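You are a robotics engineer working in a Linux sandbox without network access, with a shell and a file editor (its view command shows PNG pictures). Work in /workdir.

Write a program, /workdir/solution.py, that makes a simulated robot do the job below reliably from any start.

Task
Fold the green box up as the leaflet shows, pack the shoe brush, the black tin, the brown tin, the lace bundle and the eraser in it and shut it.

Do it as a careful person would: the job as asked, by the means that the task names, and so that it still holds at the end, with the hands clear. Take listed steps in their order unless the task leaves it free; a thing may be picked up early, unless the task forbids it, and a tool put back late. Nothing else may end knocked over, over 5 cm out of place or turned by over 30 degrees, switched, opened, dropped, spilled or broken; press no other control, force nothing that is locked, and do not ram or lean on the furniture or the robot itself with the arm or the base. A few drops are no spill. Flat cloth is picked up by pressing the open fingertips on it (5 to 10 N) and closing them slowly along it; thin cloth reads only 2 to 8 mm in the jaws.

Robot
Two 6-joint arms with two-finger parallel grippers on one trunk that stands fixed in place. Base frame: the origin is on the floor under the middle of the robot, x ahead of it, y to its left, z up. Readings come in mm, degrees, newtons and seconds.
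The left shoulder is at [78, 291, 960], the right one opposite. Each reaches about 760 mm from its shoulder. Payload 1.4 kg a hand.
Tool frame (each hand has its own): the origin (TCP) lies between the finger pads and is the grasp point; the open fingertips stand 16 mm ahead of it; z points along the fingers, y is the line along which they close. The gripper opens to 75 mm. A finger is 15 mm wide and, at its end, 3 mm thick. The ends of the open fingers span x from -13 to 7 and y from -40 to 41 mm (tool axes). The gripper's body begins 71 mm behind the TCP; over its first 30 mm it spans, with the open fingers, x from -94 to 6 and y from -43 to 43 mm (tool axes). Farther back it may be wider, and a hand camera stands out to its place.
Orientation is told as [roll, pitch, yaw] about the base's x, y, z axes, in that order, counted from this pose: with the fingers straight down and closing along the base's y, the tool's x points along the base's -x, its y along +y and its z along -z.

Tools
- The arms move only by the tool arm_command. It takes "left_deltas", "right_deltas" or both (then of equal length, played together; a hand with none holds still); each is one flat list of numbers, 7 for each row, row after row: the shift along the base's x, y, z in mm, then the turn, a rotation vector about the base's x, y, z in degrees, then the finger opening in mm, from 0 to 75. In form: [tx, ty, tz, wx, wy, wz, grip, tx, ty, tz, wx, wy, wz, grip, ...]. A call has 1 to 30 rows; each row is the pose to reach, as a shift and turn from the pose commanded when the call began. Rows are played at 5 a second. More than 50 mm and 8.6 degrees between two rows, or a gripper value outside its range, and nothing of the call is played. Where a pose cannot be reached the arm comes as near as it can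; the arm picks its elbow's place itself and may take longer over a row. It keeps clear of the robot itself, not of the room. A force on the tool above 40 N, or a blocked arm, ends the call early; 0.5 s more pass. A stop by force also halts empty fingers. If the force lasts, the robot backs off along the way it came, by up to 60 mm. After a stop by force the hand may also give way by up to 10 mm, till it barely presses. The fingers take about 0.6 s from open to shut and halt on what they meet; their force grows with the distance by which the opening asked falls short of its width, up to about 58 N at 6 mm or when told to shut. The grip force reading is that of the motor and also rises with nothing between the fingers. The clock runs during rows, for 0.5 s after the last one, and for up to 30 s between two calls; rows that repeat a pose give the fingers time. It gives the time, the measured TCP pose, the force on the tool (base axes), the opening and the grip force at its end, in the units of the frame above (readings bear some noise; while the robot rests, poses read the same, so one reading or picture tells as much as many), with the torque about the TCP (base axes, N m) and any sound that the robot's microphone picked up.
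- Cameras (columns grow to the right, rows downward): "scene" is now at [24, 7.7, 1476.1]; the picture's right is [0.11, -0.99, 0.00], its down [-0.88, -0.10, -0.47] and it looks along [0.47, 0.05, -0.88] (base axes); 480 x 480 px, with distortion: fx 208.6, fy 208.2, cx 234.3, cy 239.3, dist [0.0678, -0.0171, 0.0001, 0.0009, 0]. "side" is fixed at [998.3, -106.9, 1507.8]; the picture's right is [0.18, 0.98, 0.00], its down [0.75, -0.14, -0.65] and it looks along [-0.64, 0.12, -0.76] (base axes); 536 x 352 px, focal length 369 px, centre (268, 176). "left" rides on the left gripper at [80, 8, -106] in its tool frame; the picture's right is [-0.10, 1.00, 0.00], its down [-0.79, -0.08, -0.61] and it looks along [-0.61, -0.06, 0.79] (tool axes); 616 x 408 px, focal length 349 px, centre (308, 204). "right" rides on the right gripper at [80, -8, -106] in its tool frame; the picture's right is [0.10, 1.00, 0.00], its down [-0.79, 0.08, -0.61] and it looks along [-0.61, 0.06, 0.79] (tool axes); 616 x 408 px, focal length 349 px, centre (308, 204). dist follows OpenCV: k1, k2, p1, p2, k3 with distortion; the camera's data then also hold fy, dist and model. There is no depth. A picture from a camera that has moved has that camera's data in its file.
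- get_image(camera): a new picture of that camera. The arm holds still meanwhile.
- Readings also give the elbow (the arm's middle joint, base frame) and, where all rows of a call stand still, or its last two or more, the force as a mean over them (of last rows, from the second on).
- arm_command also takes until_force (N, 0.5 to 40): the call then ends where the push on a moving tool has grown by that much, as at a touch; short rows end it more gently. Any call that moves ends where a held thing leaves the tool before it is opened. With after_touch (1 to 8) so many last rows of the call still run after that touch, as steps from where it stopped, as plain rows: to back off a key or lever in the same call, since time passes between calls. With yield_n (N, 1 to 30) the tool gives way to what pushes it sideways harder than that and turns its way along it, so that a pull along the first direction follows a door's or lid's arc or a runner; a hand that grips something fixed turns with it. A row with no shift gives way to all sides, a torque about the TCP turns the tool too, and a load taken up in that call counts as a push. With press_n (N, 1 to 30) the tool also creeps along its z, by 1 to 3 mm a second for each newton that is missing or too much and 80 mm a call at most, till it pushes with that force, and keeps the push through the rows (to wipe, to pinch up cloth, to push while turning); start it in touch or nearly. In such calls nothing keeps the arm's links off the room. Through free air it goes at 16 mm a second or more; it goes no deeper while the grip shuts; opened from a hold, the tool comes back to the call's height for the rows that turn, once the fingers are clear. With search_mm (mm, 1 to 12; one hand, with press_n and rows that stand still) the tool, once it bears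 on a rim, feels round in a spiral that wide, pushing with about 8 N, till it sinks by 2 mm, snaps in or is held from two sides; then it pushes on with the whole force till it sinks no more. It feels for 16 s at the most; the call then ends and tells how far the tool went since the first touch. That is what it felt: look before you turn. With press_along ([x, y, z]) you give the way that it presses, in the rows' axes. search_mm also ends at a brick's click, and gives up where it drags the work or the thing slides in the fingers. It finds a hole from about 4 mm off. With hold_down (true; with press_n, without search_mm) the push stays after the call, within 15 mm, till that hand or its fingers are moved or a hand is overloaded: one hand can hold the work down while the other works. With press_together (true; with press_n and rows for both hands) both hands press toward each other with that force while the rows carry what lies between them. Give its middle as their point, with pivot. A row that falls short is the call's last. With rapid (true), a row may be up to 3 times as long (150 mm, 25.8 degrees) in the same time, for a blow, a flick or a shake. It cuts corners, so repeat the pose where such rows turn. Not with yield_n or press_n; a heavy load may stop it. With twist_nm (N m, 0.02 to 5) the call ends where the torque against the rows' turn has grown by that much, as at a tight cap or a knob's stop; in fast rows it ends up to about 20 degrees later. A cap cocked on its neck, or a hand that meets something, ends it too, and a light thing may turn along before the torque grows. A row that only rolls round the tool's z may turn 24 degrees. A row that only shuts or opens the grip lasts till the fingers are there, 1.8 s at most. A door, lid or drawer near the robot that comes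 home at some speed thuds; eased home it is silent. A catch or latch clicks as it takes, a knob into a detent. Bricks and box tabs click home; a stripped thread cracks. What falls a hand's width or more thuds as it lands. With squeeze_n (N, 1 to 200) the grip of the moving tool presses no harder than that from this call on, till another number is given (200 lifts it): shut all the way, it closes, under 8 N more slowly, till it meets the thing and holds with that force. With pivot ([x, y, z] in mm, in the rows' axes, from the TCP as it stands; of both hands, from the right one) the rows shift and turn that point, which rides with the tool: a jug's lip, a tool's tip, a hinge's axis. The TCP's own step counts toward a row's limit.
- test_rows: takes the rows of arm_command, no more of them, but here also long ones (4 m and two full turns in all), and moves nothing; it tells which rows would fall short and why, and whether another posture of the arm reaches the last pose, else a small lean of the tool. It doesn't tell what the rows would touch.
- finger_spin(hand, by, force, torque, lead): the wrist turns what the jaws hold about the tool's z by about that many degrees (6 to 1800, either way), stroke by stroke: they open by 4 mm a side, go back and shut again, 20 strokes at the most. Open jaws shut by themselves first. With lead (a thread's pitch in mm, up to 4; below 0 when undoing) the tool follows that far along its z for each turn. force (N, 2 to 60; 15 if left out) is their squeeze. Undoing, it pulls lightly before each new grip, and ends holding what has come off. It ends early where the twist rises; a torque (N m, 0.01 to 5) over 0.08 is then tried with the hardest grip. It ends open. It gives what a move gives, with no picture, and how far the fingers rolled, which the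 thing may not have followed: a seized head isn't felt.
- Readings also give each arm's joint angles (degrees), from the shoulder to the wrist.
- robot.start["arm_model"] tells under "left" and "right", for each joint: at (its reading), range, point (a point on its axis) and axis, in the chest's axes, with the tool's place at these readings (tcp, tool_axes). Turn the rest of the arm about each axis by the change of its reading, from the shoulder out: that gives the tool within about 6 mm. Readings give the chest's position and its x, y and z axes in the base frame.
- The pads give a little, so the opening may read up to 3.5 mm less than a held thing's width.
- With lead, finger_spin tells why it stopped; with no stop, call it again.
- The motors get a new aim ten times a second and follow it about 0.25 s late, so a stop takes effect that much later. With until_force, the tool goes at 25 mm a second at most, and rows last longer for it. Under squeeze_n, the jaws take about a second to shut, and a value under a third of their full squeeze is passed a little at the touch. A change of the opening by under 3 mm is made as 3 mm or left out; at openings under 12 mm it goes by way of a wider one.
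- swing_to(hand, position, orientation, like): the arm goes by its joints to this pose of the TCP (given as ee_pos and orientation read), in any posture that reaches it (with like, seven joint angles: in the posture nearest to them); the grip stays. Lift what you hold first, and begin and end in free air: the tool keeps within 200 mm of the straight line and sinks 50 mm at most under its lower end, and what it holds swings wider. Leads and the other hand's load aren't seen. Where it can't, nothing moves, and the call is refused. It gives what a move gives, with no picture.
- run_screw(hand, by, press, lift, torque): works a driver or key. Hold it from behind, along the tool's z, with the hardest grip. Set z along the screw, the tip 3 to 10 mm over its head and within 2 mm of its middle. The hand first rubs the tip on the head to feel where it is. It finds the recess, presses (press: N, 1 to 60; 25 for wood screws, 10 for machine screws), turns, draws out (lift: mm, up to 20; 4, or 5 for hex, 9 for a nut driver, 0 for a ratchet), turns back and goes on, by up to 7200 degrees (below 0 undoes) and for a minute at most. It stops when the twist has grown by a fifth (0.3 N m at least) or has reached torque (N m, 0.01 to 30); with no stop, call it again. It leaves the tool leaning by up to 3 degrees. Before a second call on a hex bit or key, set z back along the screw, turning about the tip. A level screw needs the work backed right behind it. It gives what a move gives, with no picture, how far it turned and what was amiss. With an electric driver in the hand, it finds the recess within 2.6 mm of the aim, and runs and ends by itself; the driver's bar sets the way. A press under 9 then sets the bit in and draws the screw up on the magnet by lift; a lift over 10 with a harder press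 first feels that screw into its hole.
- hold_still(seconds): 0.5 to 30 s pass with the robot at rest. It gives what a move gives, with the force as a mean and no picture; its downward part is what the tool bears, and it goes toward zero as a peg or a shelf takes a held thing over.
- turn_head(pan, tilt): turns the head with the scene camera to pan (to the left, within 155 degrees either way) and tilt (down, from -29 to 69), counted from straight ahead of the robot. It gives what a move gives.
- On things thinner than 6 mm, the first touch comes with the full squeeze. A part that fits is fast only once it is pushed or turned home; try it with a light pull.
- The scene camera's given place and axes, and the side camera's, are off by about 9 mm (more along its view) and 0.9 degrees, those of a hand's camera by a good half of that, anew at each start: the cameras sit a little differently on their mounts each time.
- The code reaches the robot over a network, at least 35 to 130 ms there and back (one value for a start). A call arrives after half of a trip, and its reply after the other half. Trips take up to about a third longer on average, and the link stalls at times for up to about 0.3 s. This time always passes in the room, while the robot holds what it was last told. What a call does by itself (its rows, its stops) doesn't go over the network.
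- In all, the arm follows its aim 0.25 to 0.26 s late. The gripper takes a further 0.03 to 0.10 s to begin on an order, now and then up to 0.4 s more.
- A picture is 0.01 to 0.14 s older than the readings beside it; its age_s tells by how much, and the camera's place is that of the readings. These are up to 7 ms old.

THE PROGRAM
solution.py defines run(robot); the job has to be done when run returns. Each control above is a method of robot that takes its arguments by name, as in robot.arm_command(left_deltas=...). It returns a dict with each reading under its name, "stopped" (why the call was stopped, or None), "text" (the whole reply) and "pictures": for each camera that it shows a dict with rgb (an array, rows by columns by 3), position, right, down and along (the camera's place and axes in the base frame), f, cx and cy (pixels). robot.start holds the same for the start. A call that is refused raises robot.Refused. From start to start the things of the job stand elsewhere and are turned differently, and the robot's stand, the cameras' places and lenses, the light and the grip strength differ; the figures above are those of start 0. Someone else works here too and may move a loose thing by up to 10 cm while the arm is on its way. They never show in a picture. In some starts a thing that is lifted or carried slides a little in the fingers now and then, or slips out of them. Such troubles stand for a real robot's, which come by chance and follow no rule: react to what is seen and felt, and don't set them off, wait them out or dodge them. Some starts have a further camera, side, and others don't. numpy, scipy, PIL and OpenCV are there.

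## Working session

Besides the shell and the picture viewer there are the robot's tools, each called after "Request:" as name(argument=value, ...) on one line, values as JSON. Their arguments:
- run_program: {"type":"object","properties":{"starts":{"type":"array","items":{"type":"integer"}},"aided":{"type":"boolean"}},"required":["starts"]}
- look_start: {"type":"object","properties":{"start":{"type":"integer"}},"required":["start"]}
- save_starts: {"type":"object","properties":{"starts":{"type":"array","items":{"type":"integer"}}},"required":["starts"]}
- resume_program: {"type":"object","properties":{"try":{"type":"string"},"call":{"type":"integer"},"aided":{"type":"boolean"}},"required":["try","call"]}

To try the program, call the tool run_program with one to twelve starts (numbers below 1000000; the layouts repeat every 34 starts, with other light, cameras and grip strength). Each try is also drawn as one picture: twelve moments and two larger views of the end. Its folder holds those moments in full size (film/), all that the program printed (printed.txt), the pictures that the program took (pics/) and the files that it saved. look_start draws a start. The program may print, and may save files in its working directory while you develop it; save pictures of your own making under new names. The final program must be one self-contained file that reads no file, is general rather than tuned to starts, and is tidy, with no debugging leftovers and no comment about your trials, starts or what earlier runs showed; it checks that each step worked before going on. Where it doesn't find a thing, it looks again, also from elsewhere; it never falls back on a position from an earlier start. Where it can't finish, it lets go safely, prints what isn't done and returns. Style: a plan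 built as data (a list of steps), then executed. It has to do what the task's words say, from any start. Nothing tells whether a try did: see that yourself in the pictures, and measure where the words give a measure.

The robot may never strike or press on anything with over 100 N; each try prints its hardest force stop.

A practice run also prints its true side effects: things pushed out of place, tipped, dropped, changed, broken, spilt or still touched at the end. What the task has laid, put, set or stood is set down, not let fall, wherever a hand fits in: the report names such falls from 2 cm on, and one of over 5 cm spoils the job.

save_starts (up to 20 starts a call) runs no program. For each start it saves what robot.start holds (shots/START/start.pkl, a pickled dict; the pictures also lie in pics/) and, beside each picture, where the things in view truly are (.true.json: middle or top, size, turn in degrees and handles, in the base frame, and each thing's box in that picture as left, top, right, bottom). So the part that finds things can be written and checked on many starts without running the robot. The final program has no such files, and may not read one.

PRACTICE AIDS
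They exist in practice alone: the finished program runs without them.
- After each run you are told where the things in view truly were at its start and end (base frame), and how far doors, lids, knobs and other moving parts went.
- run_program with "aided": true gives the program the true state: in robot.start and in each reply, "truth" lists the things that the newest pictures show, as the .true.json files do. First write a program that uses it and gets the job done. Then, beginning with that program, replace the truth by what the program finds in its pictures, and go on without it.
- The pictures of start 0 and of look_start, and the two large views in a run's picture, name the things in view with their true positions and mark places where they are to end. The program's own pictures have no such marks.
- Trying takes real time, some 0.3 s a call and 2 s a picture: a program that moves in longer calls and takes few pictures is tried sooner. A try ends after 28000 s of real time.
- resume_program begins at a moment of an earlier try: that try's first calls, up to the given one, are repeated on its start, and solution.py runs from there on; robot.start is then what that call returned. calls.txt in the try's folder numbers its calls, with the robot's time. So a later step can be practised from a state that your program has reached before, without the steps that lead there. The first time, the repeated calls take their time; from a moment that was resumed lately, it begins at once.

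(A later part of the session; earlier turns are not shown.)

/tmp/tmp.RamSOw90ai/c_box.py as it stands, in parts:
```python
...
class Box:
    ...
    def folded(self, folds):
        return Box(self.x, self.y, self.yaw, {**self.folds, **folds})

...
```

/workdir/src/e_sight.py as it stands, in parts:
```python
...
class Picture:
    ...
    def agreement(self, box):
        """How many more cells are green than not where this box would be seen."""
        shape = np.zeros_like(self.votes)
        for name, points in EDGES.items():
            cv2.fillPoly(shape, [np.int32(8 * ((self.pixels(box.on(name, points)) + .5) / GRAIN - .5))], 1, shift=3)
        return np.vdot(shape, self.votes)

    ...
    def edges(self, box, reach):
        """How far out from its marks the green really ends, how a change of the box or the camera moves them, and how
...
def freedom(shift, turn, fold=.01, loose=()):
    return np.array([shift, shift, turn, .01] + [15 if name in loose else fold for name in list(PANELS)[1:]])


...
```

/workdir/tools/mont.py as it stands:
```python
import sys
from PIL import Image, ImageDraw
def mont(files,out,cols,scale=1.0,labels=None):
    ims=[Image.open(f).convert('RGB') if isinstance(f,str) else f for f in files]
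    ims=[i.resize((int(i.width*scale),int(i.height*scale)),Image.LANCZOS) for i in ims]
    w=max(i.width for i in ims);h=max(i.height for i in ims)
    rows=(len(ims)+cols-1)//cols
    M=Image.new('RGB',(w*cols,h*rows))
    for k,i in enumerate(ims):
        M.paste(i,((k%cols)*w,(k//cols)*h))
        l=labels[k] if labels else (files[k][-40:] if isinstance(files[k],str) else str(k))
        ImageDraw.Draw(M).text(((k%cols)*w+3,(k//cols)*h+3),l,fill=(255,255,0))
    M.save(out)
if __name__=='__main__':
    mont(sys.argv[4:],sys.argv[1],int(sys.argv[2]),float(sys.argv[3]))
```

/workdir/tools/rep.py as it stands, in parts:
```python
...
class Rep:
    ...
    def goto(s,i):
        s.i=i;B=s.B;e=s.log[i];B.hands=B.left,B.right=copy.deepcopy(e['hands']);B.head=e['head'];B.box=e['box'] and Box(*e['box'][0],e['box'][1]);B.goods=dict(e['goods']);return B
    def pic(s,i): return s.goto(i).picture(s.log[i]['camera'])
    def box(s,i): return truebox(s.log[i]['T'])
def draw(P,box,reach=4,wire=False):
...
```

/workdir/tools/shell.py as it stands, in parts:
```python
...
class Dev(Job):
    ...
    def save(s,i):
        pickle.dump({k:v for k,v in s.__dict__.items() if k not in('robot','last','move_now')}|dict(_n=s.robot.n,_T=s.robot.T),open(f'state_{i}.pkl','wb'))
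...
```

```bash
cd /workdir/runs; for s in 1 4; do cat 081_start$s/printed.txt | tail -3; done; grep -v "^    #" 081_start4/log.txt | cut -c1-170 | head -120
```

```text
finished t=1714 real=2506
finished t=1740 real=2619
  #79 see 0.95 p23 [360. 150.  46.] e [-6.  4.  0.] 
   spot black p24 [-7. -5.] 0
   spot erase p24 [-0.  4.] -25
  #82 ready [360. 150.  46.] e [-6.  4.  0.] 
0 bend the right side off the table #82 t=178 real=216 cpu=14 rows=625
  go l30 [spanning, right, -70, -1, 0] None
  #104 see 0.98 p37 ~1.0 [359. 149.  45.] e [-4.  2.  1.] right=10+0 
1 raise the right side #104 t=216 real=276 cpu=15 rows=731
  go l30 [lifting, right, right, (154.4, -70), 1, 0, 0, ((153, 6),)] (array([-40., -20.]), 177)
  #128 see 0.89 p43 ~0.6 [359. 149.  45.] e [-4.  1.  1.] right=88-0 
2 bend the left side off the table #128 t=264 real=350 cpu=16 rows=863
  go l30 [spanning, left, -70, 1, 0] None
  #145 see 0.97 p49 ~0.9 [360. 150.  46.] e [-5.  3.  0.] left=0-2 
  go l30 [spanning, left, -35, 1, 0] None
  #150 see 0.92 p52 [360. 150.  46.] e [-4. -2.  0.] 
  #162 see 0.97 p55 ~0.9 [360. 150.  46.] e [-5.  2.  0.] left=10-1 
3 raise the left side #162 t=333 real=455 cpu=19 rows=1064
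  go r15 [lifting, left, left, (-154.4, -70), -1, 0, -18, ((153, 6),)] (array([ 40., -20.]), 266)
  #187 see 0.94 p61 ~0.5 [360. 150.  46.] e [-3.  1.  0.] left=87-1 
4 fold the right front ear in #187 t=390 real=541 cpu=21 rows=1230
  shift [-39. -84. -29.]
  go l30 [carrying, right, -40, -30, -1] None
  go r30 [pinching, right front ear, (143.0, -132.0), 165.00000000000003, 1, 146, {right: 87}] (array([-20., 190.]), 399)
  #226 see 0.94 p73 ~1.0 [320.  68.  18.] e [-2.  1. -0.] rfe=86-1 
5 fold the left front ear in #226 t=465 real=671 cpu=29 rows=1429
  shift [17.  9.  8.]
  go l30 [carrying, right, -40, -15, -1] None
  go r30 [pinching, left front ear, (-143.0, -132.0), 14.999999999999998, 1, 146, {left: 87}] (array([-20., 190.]), 399)
  #263 see 0.95 p85 ~0.9 [334.  79.  25.] e [-3. -1.  1.] lfe=87-3 
6 fold the right back ear in #263 t=543 real=795 cpu=40 rows=1627
  go l30 [pinching, right back ear, (143.0, 132.0), -165.00000000000003, -1, 146, {right: 87}] (array([ -20., -118.]), 211)
  #286 see 0.96 p91 ~1.5 [333.  79.  26.] e [-3.  0.  0.] rbe=86+1 
7 raise the front wall #286 t=592 real=870 cpu=42 rows=1758
  go r26 [lifting, front, inner, (-25, -203.3), -1, 0, 0, ((13.5, 8.5), (42, 4), (88, 3))] (array([-20.,  40.]), 410)
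  #314 see 0.92 p97 ~1.5 [333.  78.  26.] e [-3.  1.  0.] front=51-4 
8 roll the front wall over its ears and lock it #314 t=667 real=971 cpu=44 rows=2003
  shift [ 3. 73. 41.]
  go l30 [carrying, right, -40, 0, -1] None
  go r22 [rolling, -65, -1, 20] (array([60.,  0.]), 278)
   ! 353 ['heard: click, click']
  #361 see 0.79 p109 ~1.1 ~15.0 [339. 150.  67.] e [-2.  1.  1.] front=90+1 inner=89-1 
  #367 see 0.84 p112 ~1.0 ~15.0 [339. 150.  67.] e [-2.  2.  1.] front=90+1 inner=89-1 
  #372 see 0.79 p115 ~1.5 ~11.7 [339. 150.  67.] e [0. 3. 0.] front=90+3 inner=89-1 
9 fold the left back ear in #372 t=775 real=1127 cpu=59 rows=2324
  shift [ -10. -146.  -98.]
  go l30 [carrying, right, 0, -30, -1] None
  go l24 [pinching, left back ear, (-143.0, 132.0), 14.999999999999998, -1, 146, {left: 87}] (array([20.,  0.]), 331)
  #412 see 0.89 p127 ~2.4 [335.  13. -29.] e [0. 2. 1.] lbe=87-1 
10 raise the back wall #412 t=884 real=1305 cpu=89 rows=2570
  shift [-4. 10.  2.]
  go l30 [carrying, left, -40, 0, -1] None
  go l4 [carrying, right, 0, 15, -1] None
  #434 see 0.60 p136 [331.  26. -26.] e [-0. -0.  0.] 
  #446 see 0.85 p139 ~0.6 [318.  34. -24.] e [-2.  1.  1.] back=30-1 
11 raise the lid #446 t=972 real=1447 cpu=113 rows=2766
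  go l21 [swinging, tuck, (-60, 362), -1, 20, -20, 60] (array([101.5, -60. ]), 499)
  #463 see 0.93 p145 ~1.1 [317.  34. -23.] e [-1.  1.  0.] lid=34-1 
12 fold the right wing in #463 t=1020 real=1520 cpu=116 rows=2912
  shift [ 66. -56.  49.]
  go r30 [carrying, right, -40, 0, 1] None
  go l20 [pinching, right wing, (136.0, 289), -90.0, -1.0, 100, {tuck: 0}] (array([-45., -35.]), 69)
  #498 see 0.89 p157 ~1.0 [387. -18.  26.] e [ 1. -3.  1.] rw=58-3 
  shift [-4. 30.  5.]
  go r30 [carrying, left, -40, -30, -1] None
  go l18 [pinching, right wing, (136.0, 289), -98.0, -1.0, 162, {back: 65, tuck: -25}] (array([ 45., -35.]), 466)
  #520 see 0.87 p166 [382.  12.  31.] e [-2.  2.  0.] 
  #535 see 0.86 p169 ~1.6 [382.  12.  31.] e [-0. -2.  0.] rw=94-1 
13 fold the left wing in #535 t=1180 real=1775 cpu=130 rows=3376
  shift [44. 17. -4.]
  go r30 [carrying, left, -40, -15, 1] None
  #539 see 0.80 p172 [382.  12.  31.] e [-3.  3.  1.] 
  #550 see 0.93 p175 [427.  27.  27.] e [ 0. -2.  0.] 
  go l20 [pinching, left wing, (-136.0, 289), -90.0, 1.0, 100, {tuck: 0}] (array([-45., -35.]), 44)
  #571 see 0.83 p181 ~4.2 [426.  27.  28.] e [ 2. -1.  0.] lw=57-7 
  #574 see 0.88 p184 ~14.3 [426.  27.  28.] e [ 2. -1.  0.] lw=57-1 
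  #579 see 0.92 p187 ~1.1 [426.  27.  28.] e [1. 1. 0.] lw=57-0 
  go l18 [pinching, left wing, (-136.0, 289), -82.0, 1.0, 162, {tuck: -25}] (array([-45., -35.]), 44)
  #600 see 0.87 p193 ~2.2 [423.  28.  29.] e [ 1. -1.  1.] tuck=-12+8 lw=94-41 rfe=90-8 
  go l18 [pinching, left wing, (-136.0, 289), -82.0, 1.0, 162, {back: 65, tuck: -25}] (array([-45.,  10.]), 199)
  #606 see 0.57 p196 [423.  28.  29.] e [-0.  3.  2.] tuck=-12+8 lw=94-41 
fold the left wing in: the fingers did not get hold of the card
  #619 see 0.90 p199 ~0.9 [423.  29.  29.] e [ 2. -1.  1.] lw=94-1 rfe=90-8 
14 fold the tuck in #619 t=1331 real=2021 cpu=140 rows=3799
  shift [17. 25. 41.]
  go r30 [carrying, left, 0, 0, 1] None
  go r26 [pinching, tuck, (0, 345), -50, -1, 130, {back: 24}] (array([101.5,  20. ]), 412)
  #640 see 0.86 p208 [440.  52.  70.] e [-3.  1.  0.] rfe=90-8 
  #657 see 0.89 p211 ~2.3 [441.  52.  71.] e [-0.  3.  1.] tuck=74+4 rfe=90-8 
15 pack the shoe brush #657 t=1414 real=2143 cpu=148 rows=4039
   spot shoe  p212 [-18.   4.] -4
  #661 fetch right 34 lean [42, 42]
  #668 see 0.81 p216 [441.  52.  71.] e [-2.  2.  0.] rfe=90-8 
  put at [ 40. -33.  14.] 3 slot [ 28 -36   0]
  #679 see 0.87 p220 [441.  52.  71.] e [-0.  2.  0.] rfe=90-9 
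16 pack the black tin #686 t=1456 real=2206 cpu=151 rows=4164
   spot black p224 [-4. -9.] 0
   spot black p225 [-8. -3.] 0
  #690 fetch right 55 lean [49, 35]
  #698 see 0.83 p229 [441.  52.  71.] e [-2.  3.  1.] rfe=90-9 
   miss black p229
  put at [62. 31. 13.] -33 slot [57 33  0]
  #712 see 0.89 p234 [441.  52.  71.] e [-1.  2.  0.] rfe=90-9 
17 pack the brown tin #712 t=1499 real=2262 cpu=152 rows=4304
   spot brown p234 [-6. -8.] 0
   spot brown p235 [-7. -5.] 0
  #717 fetch right 55 lean [53, 42]
  put at [-1. 31. 13.] -54 slot [-6 33  0]
  #736 see 0.88 p243 [441.  52.  71.] e [-2.  2.  0.] lfe=90-8 
18 pack the lace bundle #736 t=1538 real=2316 cpu=154 rows=4425
  #740 fetch right 24 lean [7, 10]
  #748 see 0.85 p248 [441.  52.  71.] e [-3.  2.  0.] lfe=90-8 
  put at [-64.  31.  12.] -90 slot [-64  35  90]
  #761 see 0.89 p252 [441.  52.  71.] e [-2.  1.  0.] lfe=90-8 
19 pack the eraser #761 t=1575 real=2367 cpu=155 rows=4538
  shift [-30. -23.  39.]
  go r30 [carrying, left, 40, 15, 1] None
  #769 see 0.83 p256 [441.  52.  71.] e [-3.  0.  0.] lfe=90-8 
  #780 see 0.89 p259 [416.  33. 108.] e [-2. -1.  1.] lfe=90-8 rfe=90-10 
   spot erase p259 [-7. -5.] 3
  #783 fetch right 30 lean [21, 14]
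```

```bash
cd /workdir/runs; for s in 0 5 7 12 17 24; do echo $s; cat 081_start$s/printed.txt | tail -2;  done; stat -c '%y %n' 081_start*/state_0.pkl 081_start*/rec.pkl | cut -c12-19,36-
```

```text
0
stopped at -1: could not get ready t=401 real=498
5
stopped at 9: could not fold the left back ear in t=1036 real=1557
7
finished t=2062 real=3186
12
stopped at 15: could not pack the shoe brush t=1481 real=2252
17
stopped at 16: could not pack the black tin t=2019 real=2981
24
stopped at 8: could not roll the front wall over its ears and lock it t=1231 real=1858
15:42:08 081_start1/state_0.pkl
15:42:02 081_start12/state_0.pkl
15:41:31 081_start17/state_0.pkl
15:42:26 081_start24/state_0.pkl
15:41:50 081_start4/state_0.pkl
15:41:55 081_start5/state_0.pkl
15:42:03 081_start7/state_0.pkl
15:46:33 081_start0/rec.pkl
16:20:28 081_start1/rec.pkl
16:16:13 081_start12/rec.pkl
16:27:55 081_start17/rec.pkl
16:09:43 081_start24/rec.pkl
16:21:53 081_start4/rec.pkl
16:04:11 081_start5/rec.pkl
16:31:48 081_start7/rec.pkl
```

```bash
cd /workdir/runs; for s in 24 7; do echo "== $s"; awk '/^7 raise/{p=1} /^9 fold/{p=0} p' 081_start$s/log.txt | cut -c1-150; done; for s in 1 5 12 17; do echo "== $s"; awk '/^8 roll/{p=1} /^9 fold/{p=0} p' 081_start$s/log.txt | cut -c1-150; done
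```

```text
== 24
7 raise the front wall #373 t=729 real=1040 cpu=68 rows=2215
  shift [-26.  16.   3.]
  go r30 [carrying, left, 40, -30, -1] None
  #388 see 0.74 p124 [311. 285.  57.] e [ 3.  1. -1.] rbe=-31+117 
  go r12 [lifting, front, inner, (-85, -203.3), -1, 0, 20, ((13.5, 8.5), (42, 4), (88, 3))] (array([-20.,  40.]), 412)
  #394 see 0.72 p127 [311. 285.  57.] e [ 0.  2. -0.] rbe=-31+117 
  #418 see 0.78 p130 ~1.0 [311. 285.  57.] e [ 3.  0. -1.] front=51-1 rbe=-31+117 
8 roll the front wall over its ears and lock it #418 t=833 real=1205 cpu=88 rows=2499
  shift [   5. -117.   15.]
  go l30 [carrying, right, -40, -30, -1] None
  #422 see 0.76 p133 [311. 285.  57.] e [ 3.  0. -1.] rbe=-31+117 
  #432 see 0.85 p136 [312. 170.  71.] e [ 4. -1.  0.] rbe=-31+117 
  go r22 [rolling, -65, -1, 20] (array([60., 40.]), 122)
  #437 see 0.82 p139 [312. 170.  71.] e [ 3. -2.  0.] rbe=-31+117 
roll the front wall over its ears and lock it: the fingers did not get hold of the front wall
  #457 see 0.74 p142 ~2.9 ~8.7 [312. 170.  71.] e [ 6. -0.  0.] front=52+8 top=55-16 inner=45-16 rbe=-31+117 
  #461 see 0.87 p145 ~0.8 ~5.5 [312. 170.  71.] e [1. 0. 0.] front=52-2 inner=45+1 rbe=-31+117 
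  #467 see 0.82 p148 ~1.4 ~7.6 [312. 170.  71.] e [ 3.  2. -0.] front=52-2 inner=45-2 rbe=-31+117 
  go l17 [rolling, 65, 1, -20] (array([-20.,  40.]), 45)
roll the front wall over its ears and lock it: the fingers did not get hold of the front wall
  #493 see 0.84 p154 ~0.8 ~4.0 [312. 170.  71.] e [3. 1. 0.] front=32-0 inner=23-0 rbe=-31+117 
  go r17 [rolling, -35, -1, 20] (array([60.,  0.]), 278)
  #498 see 0.81 p157 [312. 170.  71.] e [1. 1. 0.] rbe=-31+117 
roll the front wall over its ears and lock it: the fingers did not get hold of the front wall
   ! 510 ['stopped in row 3 (left hand): the force on the tool passed its limit at 40 N (the readings are from after the ']
  #520 see 0.88 p160 ~0.7 ~6.0 [313. 170.  71.] e [ 2. -2.  0.] front=23-1 inner=24+1 rbe=-31+117 
  #523 see 0.89 p163 ~0.7 ~6.0 [313. 170.  71.] e [ 2. -2.  0.] inner=24-0 rbe=-31+117 
  #527 see 0.86 p166 ~1.1 ~6.0 [313. 170.  71.] e [ 1. -1.  0.] inner=24+4 rbe=-31+117 
  go l13 [rolling, 35, 1, -20] (array([-20.,  40.]), 45)
  #533 see 0.78 p169 [313. 170.  71.] e [ 2. -1. -0.] rbe=-31+117 
roll the front wall over its ears and lock it: the fingers did not get hold of the front wall
  #553 see 0.86 p172 ~0.9 ~4.0 [313. 170.  71.] e [ 5. -0. -0.] front=18-1 inner=24-11 rbe=-31+117 
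  go l13 [rolling, 65, 1, -20] (array([-20.,  40.]), 45)
roll the front wall over its ears and lock it: the fingers did not get hold of the front wall
  #578 see 0.88 p178 ~0.8 ~3.7 [314. 170.  71.] e [ 2. -0. -0.] front=17-2 inner=24-2 rbe=-31+117 
  shift [-9. 11. -4.]
  go l30 [carrying, right, -40, 0, -1] None
  #583 see 0.87 p181 [314. 170.  71.] e [ 2. -0. -0.] rbe=-31+117 
  #593 see 0.84 p184 [307. 178.  68.] e [1. 1. 0.] rbe=-31+117 
  go r11 [rolling, -65, -1, 20] (array([60., 40.]), 110)
  #599 see 0.80 p187 [307. 178.  68.] e [0. 1. 0.] rbe=-31+117 
roll the front wall over its ears and lock it: the fingers did not get hold of the front wall
  #620 see 0.88 p190 ~0.7 ~4.7 [307. 177.  68.] e [ 3. -0.  0.] front=17-3 inner=22-3 rbe=-31+117 
  #624 see 0.87 p193 ~0.8 ~5.1 [307. 177.  68.] e [ 3. -0.  0.] front=17-4 inner=22-3 rbe=-31+117 
  #631 see 0.87 p196 ~1.3 ~3.9 [307. 177.  68.] e [ 3. -0.  0.] front=17-1 inner=22-3 rbe=-31+117 
stopped at 8: could not roll the front wall over its ears and lock it
== 7
7 raise the front wall #306 t=604 real=863 cpu=46 rows=1912
  shift [17. 40.  5.]
  go l30 [carrying, right, -40, -15, -1] None
  #310 see 0.82 p106 [313. 136.  44.] e [ 5. -2. -1.] rbe=-38+120 
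  #320 see 0.90 p109 [327. 173.  48.] e [ 5. -4. -0.] rbe=-38+120 
  go r19 [lifting, front, inner, (-25, -203.3), -1, 0, 20, ((13.5, 8.5), (42, 4), (88, 3))] (array([-20.,  40.]), 413)
  #325 see 0.91 p112 [327. 173.  48.] e [ 5. -2. -0.] rbe=-38+120 
  #348 see 0.90 p115 ~0.9 [327. 173.  48.] e [ 7. -4. -0.] front=51-0 rbe=-38+120 
8 roll the front wall over its ears and lock it #348 t=699 real=991 cpu=60 rows=2191
  go r18 [rolling, -65, -1, 20] (array([20., 40.]), 19)
  #354 see 0.88 p118 [327. 173.  48.] e [ 5. -4. -0.] rbe=-38+120 
roll the front wall over its ears and lock it: a move was cut short: left hand out of reach, approached as far as the arm can: row 1 (row 1: the arm w
  #373 see 0.88 p121 ~0.9 ~6.9 [313. 163.  45.] e [ 5. -3. -1.] front=90-41 top=98-55 inner=3+18 rbe=-38+120 
  #379 see 0.85 p124 ~1.0 ~6.9 [313. 163.  45.] e [ 4. -2. -1.] inner=3+15 rbe=-38+120 
  #383 see 0.87 p127 ~1.0 ~7.0 [313. 163.  45.] e [ 3. -1. -1.] inner=3+12 rbe=-38+120 
  go r14 [rolling, -35, -1, 20] (array([20., 40.]), 266)
  #388 see 0.86 p130 [313. 163.  45.] e [ 2. -1. -1.] rbe=-38+120 
   ! 405 ['heard: click, click']
  #413 see 0.88 p133 ~1.7 ~15.0 [314. 163.  45.] e [ 4. -1. -1.] front=90-4 inner=90-2 rbe=-38+120 
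  #417 see 0.82 p136 ~1.9 ~10.0 [314. 163.  45.] e [ 3. -0. -1.] front=90-4 inner=90+5 rbe=-38+120 
  #422 see 0.85 p139 ~1.4 ~10.8 [314. 163.  45.] e [ 4. -4. -1.] front=90-1 inner=90-2 rbe=-38+120 
== 1
8 roll the front wall over its ears and lock it #319 t=655 real=934 cpu=35 rows=2031
  go r16 [rolling, -65, -1, 20] (array([-20.,  40.]), 423)
  #325 see 0.85 p97 [390. 210.  50.] e [-9.  2. -2.] right=76+10 
   ! 344 ['heard: click, click']
  #352 see 0.91 p100 ~1.5 ~15.0 [394. 210.  49.] e [-13.   3.  -0.] front=90+0 inner=89-1 rfe=90-9 
  #358 see 0.91 p103 ~0.8 ~15.0 [394. 210.  49.] e [-14.   3.  -0.] front=90-0 inner=89-0 rfe=90-9 
  #364 see 0.90 p106 ~1.2 ~12.3 [394. 210.  49.] e [-14.   1.  -0.] front=90+0 inner=89+5 rfe=90-9 
== 5
8 roll the front wall over its ears and lock it #375 t=793 real=1155 cpu=87 rows=2341
  go r19 [rolling, -65, -1, 20] (array([20., 40.]), 32)
roll the front wall over its ears and lock it: a move was cut short: left hand out of reach, approached as far as the arm can: row 1 (row 1: the arm w
  #399 see 0.90 p128 ~2.0 ~8.2 [290. 201.  48.] e [-0. -2. -0.] front=90-31 top=57-28 inner=1+21 
  #404 see 0.93 p131 ~0.8 ~7.4 [290. 201.  48.] e [-1.  0. -1.] inner=1+17 
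  #409 see 0.92 p134 ~0.8 ~8.2 [290. 201.  48.] e [-2. -1. -0.] inner=1+15 
  go r13 [rolling, -35, -1, 20] (array([20., 40.]), 8)
  #416 see 0.93 p137 [290. 201.  48.] e [-3. -1. -1.] inner=1+14 
   ! 433 ['heard: click, click']
  #440 see 0.96 p140 ~1.3 ~15.0 [290. 201.  48.] e [-0. -1. -0.] front=90+0 inner=89-1 
  #445 see 0.94 p143 ~1.2 ~12.0 [290. 201.  48.] e [-1. -2. -0.] front=90+1 inner=89-1 
  #450 see 0.93 p146 ~1.2 ~12.5 [290. 201.  48.] e [-1. -1. -0.] front=90+1 inner=89-4 
== 12
8 roll the front wall over its ears and lock it #268 t=596 real=875 cpu=35 rows=1892
  shift [-18. 132.  45.]
  go l30 [carrying, right, -40, -15, -1] None
  go r22 [rolling, -65, -1, 20] (array([60., 40.]), 122)
roll the front wall over its ears and lock it: a move was cut short: left hand out of reach, approached as far as the arm can: row 1 (row 1: the arm w
  #307 see 0.75 p97 ~2.2 ~7.5 [298. 157.  67.] e [-4.  2.  1.] front=52+7 top=57-20 inner=10+14 rbe=70+16 
  #310 see 0.79 p100 ~0.9 ~6.7 [298. 157.  67.] e [-7.  2.  1.] front=52-2 inner=10+11 rbe=70+16 
  #313 see 0.83 p103 ~0.9 ~6.6 [298. 157.  67.] e [-7.  2.  1.] front=52-2 inner=10+6 rbe=70+16 
  go l24 [rolling, 65, 1, -20] (array([-60.,   0.]), 153)
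roll the front wall over its ears and lock it: the fingers did not get hold of the front wall
  #339 see 0.65 p109 ~1.0 ~7.9 [295. 159.  67.] e [-5.  2.  1.] front=61-1 top=29+15 inner=6+84 right=79+8 rbe=70+16 
  #344 see 0.87 p112 ~1.0 ~6.0 [293. 164.  69.] e [-4.  2.  0.] front=52-3 inner=6-8 rbe=70+16 
  #349 see 0.87 p115 ~1.2 ~9.8 [293. 164.  69.] e [-5.  2.  0.] front=52-2 inner=6-7 rbe=70+15 
  go l18 [rolling, 35, 1, -20] (array([20., 40.]), 45)
  #354 see 0.82 p118 [293. 164.  69.] e [-8.  2.  0.] rbe=70+15 
roll the front wall over its ears and lock it: the hands find no clear way
  #373 see 0.73 p121 ~1.4 ~11.4 [293. 164.  69.] e [-5.  5.  0.] front=90-1 top=78+13 inner=101-3 rbe=70+15 
  #377 see 0.83 p124 ~1.2 ~12.5 [293. 164.  69.] e [-7.  1.  1.] inner=101-14 rbe=70+15 
  #381 see 0.81 p127 ~1.0 ~15.0 [293. 164.  69.] e [-6.  1.  1.] front=90-1 top=78+14 inner=101-14 rbe=70+14 
== 17
8 roll the front wall over its ears and lock it #470 t=970 real=1415 cpu=100 rows=3026
  go r13 [rolling, -65, -1, 20] (array([20., 40.]), 19)
   ! 492 ['heard: click, click']
  #500 see 0.91 p160 ~1.3 ~15.0 [360. 115.  44.] e [-4. -5. -0.] front=90+1 inner=89-1 
  #506 see 0.89 p163 ~1.0 ~14.9 [360. 115.  44.] e [-3. -4.  0.] front=90+1 inner=89-2 
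  #511 see 0.86 p166 ~1.2 ~11.2 [360. 115.  44.] e [-3. -5. -0.] front=90+1 top=90+14 inner=89+2 
```

```bash
cd /workdir/runs; f(){ awk -v a=$2 -v b=$3 '{n=substr($1,2)+0} n>=a&&n<=b' 081_start$1/detail.txt | sed -E 's/dev \[[^]]*\]//g; s/ +/ /g' | cut -c1-130; }; f 24 440 452; echo; f 4 342 355; echo; f 12 322 333;  echo; f 12 357 368
```

```text
#441 r lag [-1.3 0.4 7. ] F [ 0. 0.9 -7. ] g57.6/0 | l lag [ 0.3 -5.1 -0.4] F [ -0. -0.6 -15. ] g0.0/42 |
#442 r lag [-0.7 2.3 5.8] F [-0. 0. -7.1] g57.8/0 | l lag [ 0.2 -5.2 -0.4] F [ 0. -0. -15.] g0.0/42 |
#443 r lag [0.2 6. 5.1] F [-0. -0.9 -7.1] g57.8/0 | l lag [ 0. -5.8 -0.2] F [ 0. 0.7 -15. ] g0.0/42 |
#444 r lag [0.5 6.9 3.9] F [-0. -1.9 -6.9] g57.8/0 | l lag [ 0.1 -6.7 0.1] F [ 0. 1.3 -15. ] g0.0/42 |
#445 r lag [0.8 7.2 1.1] F [ 0. -2.8 -6.7] g57.8/1 | l lag [ 0.2 -8.1 0.5] F [ -0. 1.9 -15. ] g0.0/42 |
#446 r lag [ 0.9 8.6 -0.5] F [ 0. -3.6 -6.3] g49.0/1 | l lag [ 0.3 -8.7 0.5] F [ -0. 2.5 -15. ] g0.0/43 |
#447 r lag [ -0.2 -2.7 -15.5] F [ 0. 0. -0.3] g15.0/31 | l lag [-0. -5.6 -0.2] F [ 0. 0. -15.] g0.0/42 |
#448 r lag [ -0.6 -3.2 -15. ] F [0. 0. 0.] g14.2/54 | l lag [-0. -5.6 -0.2] F [ 0. 0. -15.] g0.0/43 |
#449 r lag [-0.4 -3.3 -4.4] F [0. 0. 0.] g32.5/0 | l lag [ 0.1 -5.6 -0.2] F [ 0. 0. -15.] g0.0/42 |
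#450 r lag [-2.5 1.2 -3.4] F [0. 0. 0.] g32.3/0 | l lag [ 0.1 -5.6 -0.3] F [ 0. 0. -15.] g0.0/43 |
#451 l lag [ 0.3 -3. -0.2] F [0. 0. 0.] g0.0/42 |
#452 l lag [ 0.2 2.9 -1.8] F [0. 0. 0.] g0.0/42 |

#342 r lag [0.3 5.3 7.7] F [-0. 0. -7.1] g57.8/0 | l lag [ 0.5 -2. 1. ] F [ 0. -0. -15.] g0.0/46 |
#343 r lag [1. 8.2 6. ] F [ 0. -0.9 -7.1] g58.1/0 | l lag [-0. -2.6 1.1] F [ -0. 0.7 -15. ] g0.0/46 |
#344 r lag [1.2 8.9 2.9] F [-0. -1.9 -6.9] g58.1/0 | l lag [-0.4 -2.5 1.1] F [ 0. 1.3 -15. ] g0.0/46 |
#345 r lag [ 1.6 10.1 1.4] F [ 0. -2.8 -6.7] g58.1/1 | l lag [ 0.6 -3. 1.5] F [ -0. 1.9 -15. ] g0.0/47 |
#346 r lag [ 1.5 11.4 -0.1] F [-0. -3.6 -6.3] g49.0/1 | l lag [ 0.5 -4.1 2. ] F [ -0. 2.5 -15. ] g0.0/46 |
#347 r lag [ 0.8 -1.8 -11.9] F [ 0. 0. -0.3] g15.2/36 | l lag [-0.4 -1.9 1.2] F [ 0. 0. -15.] g0.0/46 |
#348 r lag [ 0.6 -1.6 -11.4] F [0. 0. 0.] g12.9/60 | l lag [-0.4 -1.9 1.2] F [ 0. 0. -15.] g0.0/45 |
#349 l lag [-2.2 0.7 0.5] F [0. 0. 0.] g0.0/46 |
#350 l lag [-1.3 -0.4 2.1] F [0. 0. 0.] g0.0/46 |
#351 r lag [ 0.6 1.5 -11. ] F [0. 0. 0.] g8.4/49 |
#352 l lag [-0.6 0.3 -1.3] F [ 0. 0. -24.] g0.0/46 |
#353 r lag [ 0.3 2.6 -4.1] F [0. 0. 0.] g19.8/0 |
#354 r lag [ 0.6 4. -3.5] F [0. 0. 0.] g25.5/0 |
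#355 l lag [-1.1 2. -1.8] F [0. 0. 0.] g0.0/46 |

#322 l lag [0.2 2.7 6.7] F [ 0. 0.9 -7. ] g58.0/1 | r lag [ 3.3 -1.3 -1.4] F [ -0. -0.6 -15. ] g0.0/44 |
#323 l lag [-0.4 11.7 6.2] F [ 0. -0. -7.1] g58.0/1 | r lag [ 3.3 -1.3 -1.3] F [ -0. 0. -15.] g0.0/44 |
#324 l lag [-0.8 18.7 4.1] F [ 0. -0.9 -7.1] g58.0/1 | r lag [ 3.1 -1.5 -1.6] F [ -0. 0.7 -15. ] g0.0/44 |
#325 l lag [-1.5 23.3 3.8] F [-0. -1.9 -6.9] g58.0/1 | r lag [ 3.1 -3.4 -1.2] F [ -0. 1.3 -15. ] g0.0/44 |
#326 l lag [-1.8 25.4 3.9] F [ 0. -2.8 -6.7] g58.0/0 | r lag [ 3.1 -4.2 -1.2] F [ -0. 1.9 -15. ] g0.0/44 |
#327 l lag [-2.4 31.4 1.3] F [ 0. -3.6 -6.3] g49.0/0 | r lag [ 3.2 -4.1 -1.3] F [ 0. 2.5 -15. ] g0.0/45 |
#329 l lag [ -2.1 9.6 -19.5] F [ 0. 0. -0.3] g11.9/6 | r lag [ 3.9 -1.1 -1. ] F [ 0. 0. -15.] g0.0/44 |
#330 l lag [ -1.9 5. -20.3] F [0. 0. 0.] g5.2/58 | r lag [ 4. -0.9 -1. ] F [ 0. 0. -15.] g0.0/45 |
#331 l lag [-0.7 7.2 -1.6] F [0. 0. 0.] g23.8/0 | r lag [ 4.1 -1. -1.1] F [ 0. 0. -15.] g0.0/45 |
#332 l lag [-1.6 6.3 -0.5] F [0. 0. 0.] g23.8/0 | r lag [ 4.1 -1. -1.1] F [ 0. 0. -15.] g0.0/45 |
#333 r lag [-0.3 -0.4 -0.2] F [0. 0. 0.] g0.0/45 |

#358 l lag [ 0.5 -0.1 7.1] F [-0. 0.9 -7. ] g58.0/0 | r lag [ 1.9 0.3 -1.7] F [ 0. -0.6 -15. ] g0.0/42 |
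#359 l lag [0.6 2. 4.7] F [-0. -0. -7.1] g58.0/0 | r lag [ 1.8 -0.2 -1.9] F [ 0. 0. -15.] g0.0/42 |
#360 l lag [0.2 2.9 3.9] F [-0. -0.9 -7.1] g58.0/0 | r lag [ 1.9 -2. -2. ] F [ 0. 0.7 -15. ] g0.0/42 |
#361 l lag [0.2 4.4 5.3] F [-0. -1.9 -6.9] g58.0/0 | r lag [ 1.6 -2.9 -1.8] F [ 0. 1.3 -15. ] g0.0/42 |
#362 l lag [0.4 5.6 3.9] F [-0. -2.8 -6.7] g58.0/1 | r lag [ 1.5 -2.9 -1.7] F [ 0. 1.9 -15. ] g0.0/42 |
#363 l lag [0.2 6.6 1.8] F [ 0. -3.6 -6.3] g48.4/1 | r lag [ 1.5 -3. -1.7] F [ -0. 2.5 -15. ] g0.0/42 |
#365 l lag [-0.7 2.5 -0.1] F [ 0. 0. -0.3] g11.3/0 | r lag [ 1.7 -1.8 -1.5] F [ 0. 0. -15.] g0.0/42 |
#366 l lag [-0.1 1.7 0.6] F [0. 0. 0.] g8.4/58 | r lag [ 1.6 -0.8 -1.4] F [ 0. 0. -15.] g0.0/42 |
#367 r lag [ 1.9 -0.7 3.6] F [0. 0. 0.] g0.0/42 |
#368 l lag [-0.8 -0.6 1. ] F [0. 0. 0.] g26.4/0 |
```

```bash
cd /workdir/runs; awk '/^9 fold/{p=1} p' 081_start7/log.txt | cut -c1-150 | grep -v "spot\|fetch" | sed -E 's/\(array.*//' | head -90; cat /workdir/src/b_arm.py | sed -n '1,200p' | grep -n "RIM\|PRESS\|TIP\|def fingers\|def lowest" 
```

```text
9 fold the left back ear in #422 t=815 real=1171 cpu=66 rows=2595
  shift [ 113. -108.   -6.]
  go l30 [carrying, right, 0, -30, -1] None
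  #427 see 0.84 p142 [314. 163.  45.] e [ 5. -3. -1.] rbe=-38+120 
  #437 see 0.90 p145 [428.  57.  39.] e [ 5. -4. -1.] rbe=-38+119 
  go l9 [pinching, left back ear, (-143.0, 132.0), 0.0, 1, 95, {left: 87}] 
  #459 see 0.86 p151 ~2.5 [425.  58.  40.] e [ 3. -5. -1.] lbe=56+3 rbe=-38+119 
  shift [-38.  72.  26.]
  go r30 [carrying, left, -40, -15, 1] None
  #473 see 0.89 p157 [390. 127.  66.] e [ 3. -4. -1.] rbe=-38+119 
  go r15 [pinching, left back ear, (-143.0, 132.0), 14.999999999999998, -1, 120, {left: 87}] 
  #478 see 0.82 p160 [390. 127.  66.] e [ 3. -5. -1.] rbe=-38+119 
  #493 see 0.87 p163 ~2.4 [389. 126.  66.] e [ 6. -4. -0.] lbe=71+4 rbe=-38+119 
  go r16 [pinching, left back ear, (-143.0, 132.0), 14.999999999999998, -1, 146, {left: 87}] 
  #515 see 0.85 p169 ~1.6 [389. 126.  66.] e [ 5. -5. -0.] lbe=87+0 rbe=-38+119 
10 raise the back wall #515 t=1036 real=1523 cpu=117 rows=3121
raise the back wall: the hands find no room to work
  #520 see 0.86 p172 ~0.7 [389. 126.  66.] e [ 3. -4. -0.] rbe=-38+119 
  shift [-82. -94. -53.]
  go l30 [carrying, right, 0, -15, -1] None
  #525 see 0.85 p175 [389. 126.  66.] e [ 6. -5. -0.] rbe=-38+119 
  #535 see 0.89 p178 [309.  34.  14.] e [ 3. -4. -1.] rbe=-38+119 
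  go l27 [carrying, right, 0, 0, -1] None
  #541 see 0.89 p181 [309.  34.  14.] e [ 4. -3. -1.] rbe=-38+119 
  #554 see 0.88 p184 ~0.7 [314.  31.  -5.] e [ 4. -3. -0.] back=1-1 rbe=-46+128 
  shift [-24. -14.  16.]
  go r30 [carrying, right, -40, 0, 1] None
  #558 see 0.85 p187 [314.  31.  -5.] e [ 4. -5. -0.] rbe=-46+128 
  #568 see 0.83 p190 [290.  18.  11.] e [ 3. -4. -1.] rbe=-46+128 
  go l23 [carrying, right, -35, 0, -1] None
  #575 see 0.84 p193 [290.  18.  11.] e [ 3. -5. -1.] rbe=-46+128 
  #589 see 0.83 p196 ~0.6 [308.  29. -10.] e [ 3. -2. -0.] back=30-0 rbe=-49+130 
11 raise the lid #589 t=1204 real=1800 cpu=173 rows=3455
  go l21 [swinging, tuck, (-60, 362), -1, 20, -20, 60] 
  #594 see 0.86 p199 [308.  29. -10.] e [ 4. -2. -0.] rbe=-49+131 
  #607 see 0.89 p202 ~0.9 [308.  28.  -9.] e [ 4. -3.  0.] lid=33-2 rbe=-49+131 
12 fold the right wing in #607 t=1252 real=1873 cpu=176 rows=3606
  shift [63. 43. 38.]
  go r22 [carrying, front, 40, 15, 1] None
  go l14 [pinching, right wing, (136.0, 289), -90.0, -1.0, 100, {tuck: 0}] 
  #642 see 0.87 p214 ~1.0 [376.  73.  29.] e [ 4. -2. -0.] rw=58-0 
  go l18 [pinching, right wing, (136.0, 289), -98.0, -1.0, 162, {back: 65, tuck: -25}] 
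  #662 see 0.86 p220 ~1.4 [375.  73.  29.] e [ 5. -2. -1.] rw=95-5 
13 fold the left wing in #662 t=1364 real=2057 cpu=183 rows=3930
  shift [63. 25.  8.]
  go r30 [carrying, left, -40, -30, -1] None
  go l20 [pinching, left wing, (-136.0, 289), -90.0, 1.0, 100, {tuck: 0}] 
  #696 see 0.91 p232 ~0.7 [438.  98.  37.] e [ 4. -4. -0.] lw=58+1 
  go l18 [pinching, left wing, (-136.0, 289), -82.0, 1.0, 162, {tuck: -25}] 
  #716 see 0.89 p238 ~1.2 [439.  98.  37.] e [ 4. -3. -1.] lw=94+2 
14 fold the tuck in #716 t=1476 real=2221 cpu=190 rows=4259
  shift [-40. -20. -25.]
  go r30 [carrying, left, 0, -30, -1] None
  go l23 [pinching, tuck, (0, 345), -50, -1, 116, {back: 24}] 
  #737 see 0.88 p247 [399.  73.  12.] e [ 3. -2. -1.] rbe=-48+130 
  #753 see 0.91 p250 ~1.2 [399.  74.  12.] e [ 5. -3. -0.] tuck=65+1 rbe=-48+130 
15 pack the shoe brush #753 t=1553 real=2345 cpu=202 rows=4466
pack the shoe brush: the shoe brush does not lie still
  #771 see 0.91 p257 [399.  74.  12.] e [ 5. -3. -0.] rbe=-48+130 
pack the shoe brush: the shoe brush does not lie still
  #787 see 0.91 p264 [399.  74.  12.] e [ 5. -3. -0.] rbe=-48+130 
  #803 see 0.81 p270 [399.  74.  12.] e [ 4. -3. -0.] rbe=-48+130 
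  put at [-29. -35.  14.] -180 slot [-28 -36   0]
16 pack the black tin #815 t=1681 real=2524 cpu=213 rows=4917
   miss black p279
   miss black p280
   miss black p281
  put at [-55.  31.  13.] -72 slot [-57  33   0]
  #849 see 0.92 p286 [399.  75.  12.] e [ 5. -4. -0.] rbe=-48+130 
17 pack the brown tin #849 t=1729 real=2590 cpu=215 rows=5069
  put at [12. 34. 13.] -82 slot [ 6 33  0]
18 pack the lace bundle #870 t=1760 real=2634 cpu=217 rows=5165
  #883 see 0.90 p300 [399.  75.  12.] e [ 4. -4. -0.] rbe=-48+130 
  put at [63. 36. 12.] 91 slot [64 35 90]
  #894 see 0.91 p304 [399.  75.  12.] e [ 4. -3. -1.] rbe=-48+130 
19 pack the eraser #894 t=1799 real=2693 cpu=219 rows=5299
  #908 see 0.84 p309 [399.  75.  12.] e [ 3. -4. -0.] rbe=-48+130 
  put at [ 61. -35.  13.] -90 slot [ 60 -36   0]
20 shut the lid #920 t=1834 real=2749 cpu=220 rows=5406
  shift [-48. 100.  16.]
  go l30 [carrying, left, 0, -15, 1] None
  #935 see 0.92 p319 [354. 168.  28.] e [ 3.  1. -1.] rbe=-48+129 
  go l23 [shutting, 50, -1, 15, -30] 
   ! 950 ['stopped in row 6 (left hand): the force on the tool passed its limit at 40 N (the readings are from after the ']
shut the lid: a move was cut short: stopped in row 6 (left hand): the force on the tool passed its limit at 40 N (the readings are from after the stop
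  #958 see 0.89 p325 ~1.0 ~1.2 [314. 206.  20.] e [ 4. -1. -0.] back=46+2 lid=36-3 
  go l21 [shutting, 50, -1, 15, -10] 
   ! 972 ['stopped in row 7 (left hand): the force on the tool passed its limit at 46 N (the readings are from after the ']
shut the lid: a move was cut short: stopped in row 7 (left hand): the force on the tool passed its limit at 46 N (the readings are from after the stop
  #978 see 0.86 p331 ~0.8 ~0.9 [299. 190. -18.] e [ 4.  0. -0.] back=46+2 lid=40-2 
6:TIP = np.array([0, 0, 16.])
29:RIM = finger_rim()
32:def fingers(grip):
33:    return np.r_[RIM + grip / 2 * Y, (RIM + grip / 2 * Y) * [1, -1, 1]]
36:def lowest(R, points):
42:PRESSES = np.array([leaning(lean, toward, roll) for lean in (0, 15, 28, 40, 52)
44:PRESS_TIPS = np.array([lowest(R, fingers(0)) for R in PRESSES])
```

```bash
cd /workdir/runs; for s in 24 7; do echo "== $s"; awk '/^6 fold/{p=1} /^7 raise/{p=0} p' 081_start$s/log.txt | cut -c1-190; done; sed -n 1,48p /workdir/src/b_arm.py
```

```text
== 24
6 fold the right back ear in #346 t=699 real=1001 cpu=66 rows=2122
  go l15 [pinching, right back ear, (143.0, 132.0), 180.0, -1, 146, {right: 87}] (array([ -65., -118.]), 343)
  #352 see 0.70 p109 [335. 271.  54.] e [ 3.  1. -1.] rbe=-31+54 
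fold the right back ear in: the fingers did not get hold of the card
  #365 see 0.76 p112 ~4.7 [335. 271.  54.] e [ 1.  1. -0.] rbe=-31+117 
  #368 see 0.75 p115 ~4.8 [335. 271.  54.] e [ 1.  1. -0.] rbe=-31+119 
  #373 see 0.76 p118 ~4.1 [335. 271.  54.] e [ 2.  2. -1.] rbe=-31+117 
== 7
6 fold the right back ear in #278 t=568 real=813 cpu=44 rows=1795
  go l23 [pinching, right back ear, (143.0, 132.0), 180.0, -1, 146, {right: 87}] (array([ -20., -118.]), 213)
  #284 see 0.88 p94 [313. 136.  44.] e [ 4. -3. -1.] rbe=-38+60 
fold the right back ear in: the fingers did not get hold of the card
  #297 see 0.86 p97 ~14.8 [313. 136.  44.] e [ 4. -4. -1.] rbe=-38+102 
  #301 see 0.86 p100 ~8.2 [313. 136.  44.] e [ 3. -3. -1.] rbe=-38+105 
  #306 see 0.83 p103 ~10.7 [313. 136.  44.] e [ 5. -2. -1.] rbe=-38+120 
# ---------------------------------------------------------------- the arms

SOFTNESS = np.array([.716, .716, .716, 5.2, 5.2, 5.2])   # a joint's give, degrees per N m
FLEX = np.array([.05, .05, .03, .3, .3, .1])             # give that the motors do not read
PLAY = np.array([0, 0, 0, .15, .15, .3])
TIP = np.array([0, 0, 16.])
# Balls that cover the hand (x, y, z, radius); a finger's y counts from its pad.
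FINGER_BALLS = np.array([[0, 1, 11, 6], [-3, 2, 0, 9], [-4, 4, -15, 11], [-23, 3, -15, 10], [-3, 10, -35, 12],
                         [-48, 5, -35, 12], [-3, 17, -57, 12], [-45, 16, -57, 15], [-85, 17, -57, 13]], float)
BODY_BALLS = np.array([[-12, 24, -86, 16], [-12, -24, -86, 16], [-78, 20, -86, 18], [-78, -20, -86, 18],
                       [-44, 0, -120, 29], [-44, 0, -155, 31], [83, 0, -121, 16], [55, 0, -118, 9], [22, 0, -118, 9]], float)
RADII = np.r_[np.repeat(FINGER_BALLS[:, 3], 2), BODY_BALLS[:, 3], 29, 31, 31, 48, 41, 36, 44, 55, 66, 40, 40, 40]


def hand_balls(p, R, grip):
    grip = np.broadcast_to(grip, p.shape[:-1])[..., None, None]
    sides = np.tile([[1, 1, 1], [1, -1, 1]], (len(FINGER_BALLS), 1))
    fingers = (np.repeat(FINGER_BALLS[:, :3], 2, 0) + grip / 2 * Y) * sides
    return p[..., None, :] + np.concatenate([fingers, BODY_BALLS[:, :3] + 0 * grip], -2) @ np.swapaxes(R, -1, -2)


def finger_rim():
    """Points along the edges of one finger whose pad lies at y = 0."""
    edges = [[(6.5, 2.3, 16), (6.5, 6, -2), (6.5, 13, -25), (6.5, 25, -52)], [(6.5, 0, 16), (6.5, 0, -52)],
             [(-6, 2.3, 16), (-64, 6, -42), (-94, 25, -52)], [(-6, 0, 16), (-64, 0, -42), (-94, 0, -52)]]
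    return np.concatenate([np.linspace(a, b, int(norm(np.subtract(b, a)) / 1.5)) for e in edges for a, b in zip(e, e[1:])])


RIM = finger_rim()


def fingers(grip):
    return np.r_[RIM + grip / 2 * Y, (RIM + grip / 2 * Y) * [1, -1, 1]]


def lowest(R, points):
    """The middle of those points of the tool that would touch a table first."""
    height = points @ R[2]
    return points[height < height.min() + .3].mean(0)


PRESSES = np.array([leaning(lean, toward, roll) for lean in (0, 15, 28, 40, 52)
                    for toward in range(0, 360, 30 if lean else 360) for roll in range(0, 360, 30)])
PRESS_TIPS = np.array([lowest(R, fingers(0)) for R in PRESSES])


def tool_pose(reply, name):
    turn = Rotation.from_euler("xyz", reply[name + "_orientation"], degrees=True)
```

```bash
cd /workdir; cat tools/rep.py tools/seetest.py; cat tools/dv.py
```

```text
"""offline replay of recorded pictures"""
from shell import *
from mont import mont
from PIL import Image
import json
class Rep:
    def __init__(s,run,base=None,state=None):
        s.dir=glob.glob(f'/workdir/runs/{run}')[0];s.r=pickle.load(open(s.dir+'/rec.pkl','rb'));s.start=(pickle.load(open(f'/workdir/runs/{base}/rec.pkl','rb')) if base else s.r)['start'];s.log=s.r['log'];s.B=Job(s)
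        st=sorted(glob.glob(s.dir+'/state_*.pkl'))
        if st:
            d=pickle.load(open(st[0],'rb'))
            for k in ('table','room','board','woods','furniture','head_place'): setattr(s.B,k,d[k])
        s.files=[f for f in sorted(glob.glob(s.dir+'/pics/*.png'),key=lambda f:int(os.path.basename(f).split('_')[0])) if not os.path.basename(f).startswith('000')][-len(s.log):]
    def index(s,n): return [int(os.path.basename(f).split('_')[0]) for f in s.files].index(n)
    def get_image(s,camera):
        f=s.files[s.i];d=json.load(open(f[:-3]+'json'));d['rgb']=np.array(Image.open(f).convert('RGB'));s.i+=1;return dict(pictures={camera:d})
    def goto(s,i):
        s.i=i;B=s.B;e=s.log[i];B.hands=B.left,B.right=copy.deepcopy(e['hands']);B.head=e['head'];B.box=e['box'] and Box(*e['box'][0],e['box'][1]);B.goods=dict(e['goods']);return B
    def pic(s,i): return s.goto(i).picture(s.log[i]['camera'])
    def box(s,i): return truebox(s.log[i]['T'])
def draw(P,box,reach=4,wire=False):
    im=np.uint8(255*(P.rgb/255)**.8*(.6+.4*P.clear[...,None])).copy();_,_,px,nn=P.visible(box);off=P.edges(box,reach)[0]
    if wire:
        for n,p in PANELS.items():
            c=box.on(n,np.concatenate([np.linspace(a,b,12) for a,b in zip(p[3],np.roll(p[3],-1,0))]));c=c[(c-P.eye)@P.axes[:,2]>30]
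            for q in P.pixels(c): cv2.circle(im,tuple(np.int32(np.clip(q,-999,1999))),1,(255,255,255),-1)
    for p,o in zip(px,off): cv2.circle(im,tuple(np.int32(p*8+.5)),9,(255,0,0) if abs(o)<2 else (255,255,0) if abs(o)<99 else (0,200,255),-1,shift=3)
    return Image.fromarray(im)
from rep import *
S=pickle.load(open('/tmp/seeset.pkl','rb'));reps={};k,n=int(sys.argv[1]),int(sys.argv[2]);bad=0;uns=0;tot=0;t0=time.process_time()
for run,i,step in S[k::n]:
    if run not in reps: reps={run:Rep(run)}
    R=reps[run];st=PLAN[step];B=R.goto(i);t=R.box(i+2);prior=B.box
    share,doubts=B.see(st.goal,st.loose)[:2];names=list(dict.fromkeys([*st.goal,*st.loose]));tot+=1
    e={m:B.box.folds[m]-t.folds[m] for m in names}
    w=[m for m in names if abs(e[m])>(16 if m in('top','inner') else 6)]
    uns+=any(doubts[m]>=4 for m in st.goal)
    if w and step!=8 and not(step==7 and w[0]=="top"): bad+=1;print(run[9:],i,step,f'{share:.2f}',*[f'{short(m)}={t.folds[m]:.0f}{e[m]:+.0f}({prior.folds[m]:.0f})~{doubts[m]:.0f}' for m in names if m in w or m in st.goal and doubts[m]>=4])
print(uns,bad,'of',tot,'cpu',round(time.process_time()-t0))
"""development shell: loads src/*"""
import sys,os,glob,pickle,time
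sys.path.insert(0,'/workdir/tools')
for _f in sorted(glob.glob(os.environ.get('SRC','/workdir/src')+'/*.py')): exec(compile(open(_f).read(),_f,'exec'),globals())
np.set_printoptions(precision=1,suppress=True,linewidth=200)
TN={'left side':'left','right side':'right','front wall':'front','wall top':'top','inner wall':'inner','back wall':'back','left lid wing':'left wing','right lid wing':'right wing','lid flap':'tuck','tuck flap':'tuck','tuck':'tuck'}
def things(r): t=r.get('truth',[]);return {x['name']:x for x in (t['things'] if isinstance(t,dict) else t)}
def short(n): return n if ' ' not in n else ''.join(w[0] for w in n.split())
```

```bash
cd /workdir; cat > /tmp/a.py <<'E'
from rep import *
ims=[]
for run,idx in (('081_start24',(109,112,115,118)),('081_start7',(94,97,100,103))):
    R=Rep(run)
    for i in idx:
        i-=3
        t=R.box(i+2);B=R.goto(i);b=Box(*B.box.where,t.folds);P=[R.pic(i+k) for k in range(3)]
        b=fit(b,P,freedom(6,2,1))[0]
        out=[]
        for a in (-50,-40,-30,-20,0,20,40,60,86,100):
            now=b.folded({'right back ear':a});tot=0
            for p in P:
                o,_,be=p.edges(now,3);tot+=((1.1+.7*be)*np.exp(-(o/2.5)**2)-.8).sum()+p.agreement(now)/6
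            out.append(tot)
        print(run,i,round(t.folds['right back ear']),np.round(out-np.max(out)))
        if i+3 in (112,97): ims+=[draw(p,b,wire=False) for p in P[1:]]
W=Image.new('RGB',(1232,816))
for k,im in enumerate(ims): W.paste(im,(616*(k%2),408*(k//2)))
W.save('/tmp/a.png')
E
./py /tmp/a.py
```

```text
081_start24 106 -31 [-24. -15.   0. -38. -60. -54. -69. -58. -43. -37.]
081_start24 109 -31 [-31.  -3.   0. -29. -25. -36. -27. -25. -23. -26.]
081_start24 112 -31 [-31.  -3.   0. -29. -25. -36. -27. -25. -22. -26.]
081_start24 115 -31 [-26.  -8.   0. -33. -40. -27. -22. -29. -35. -38.]
081_start7 91 -38 [-18.   0. -14. -32. -37. -20. -38. -28. -23. -26.]
081_start7 94 -38 [-33.   0. -48. -64. -47. -57. -47. -43. -41. -44.]
081_start7 97 -38 [-30.   0. -46. -65. -49. -58. -48. -43. -42. -41.]
081_start7 100 -38 [-10.   0. -26. -36. -34. -26. -25. -22. -18. -17.]
```

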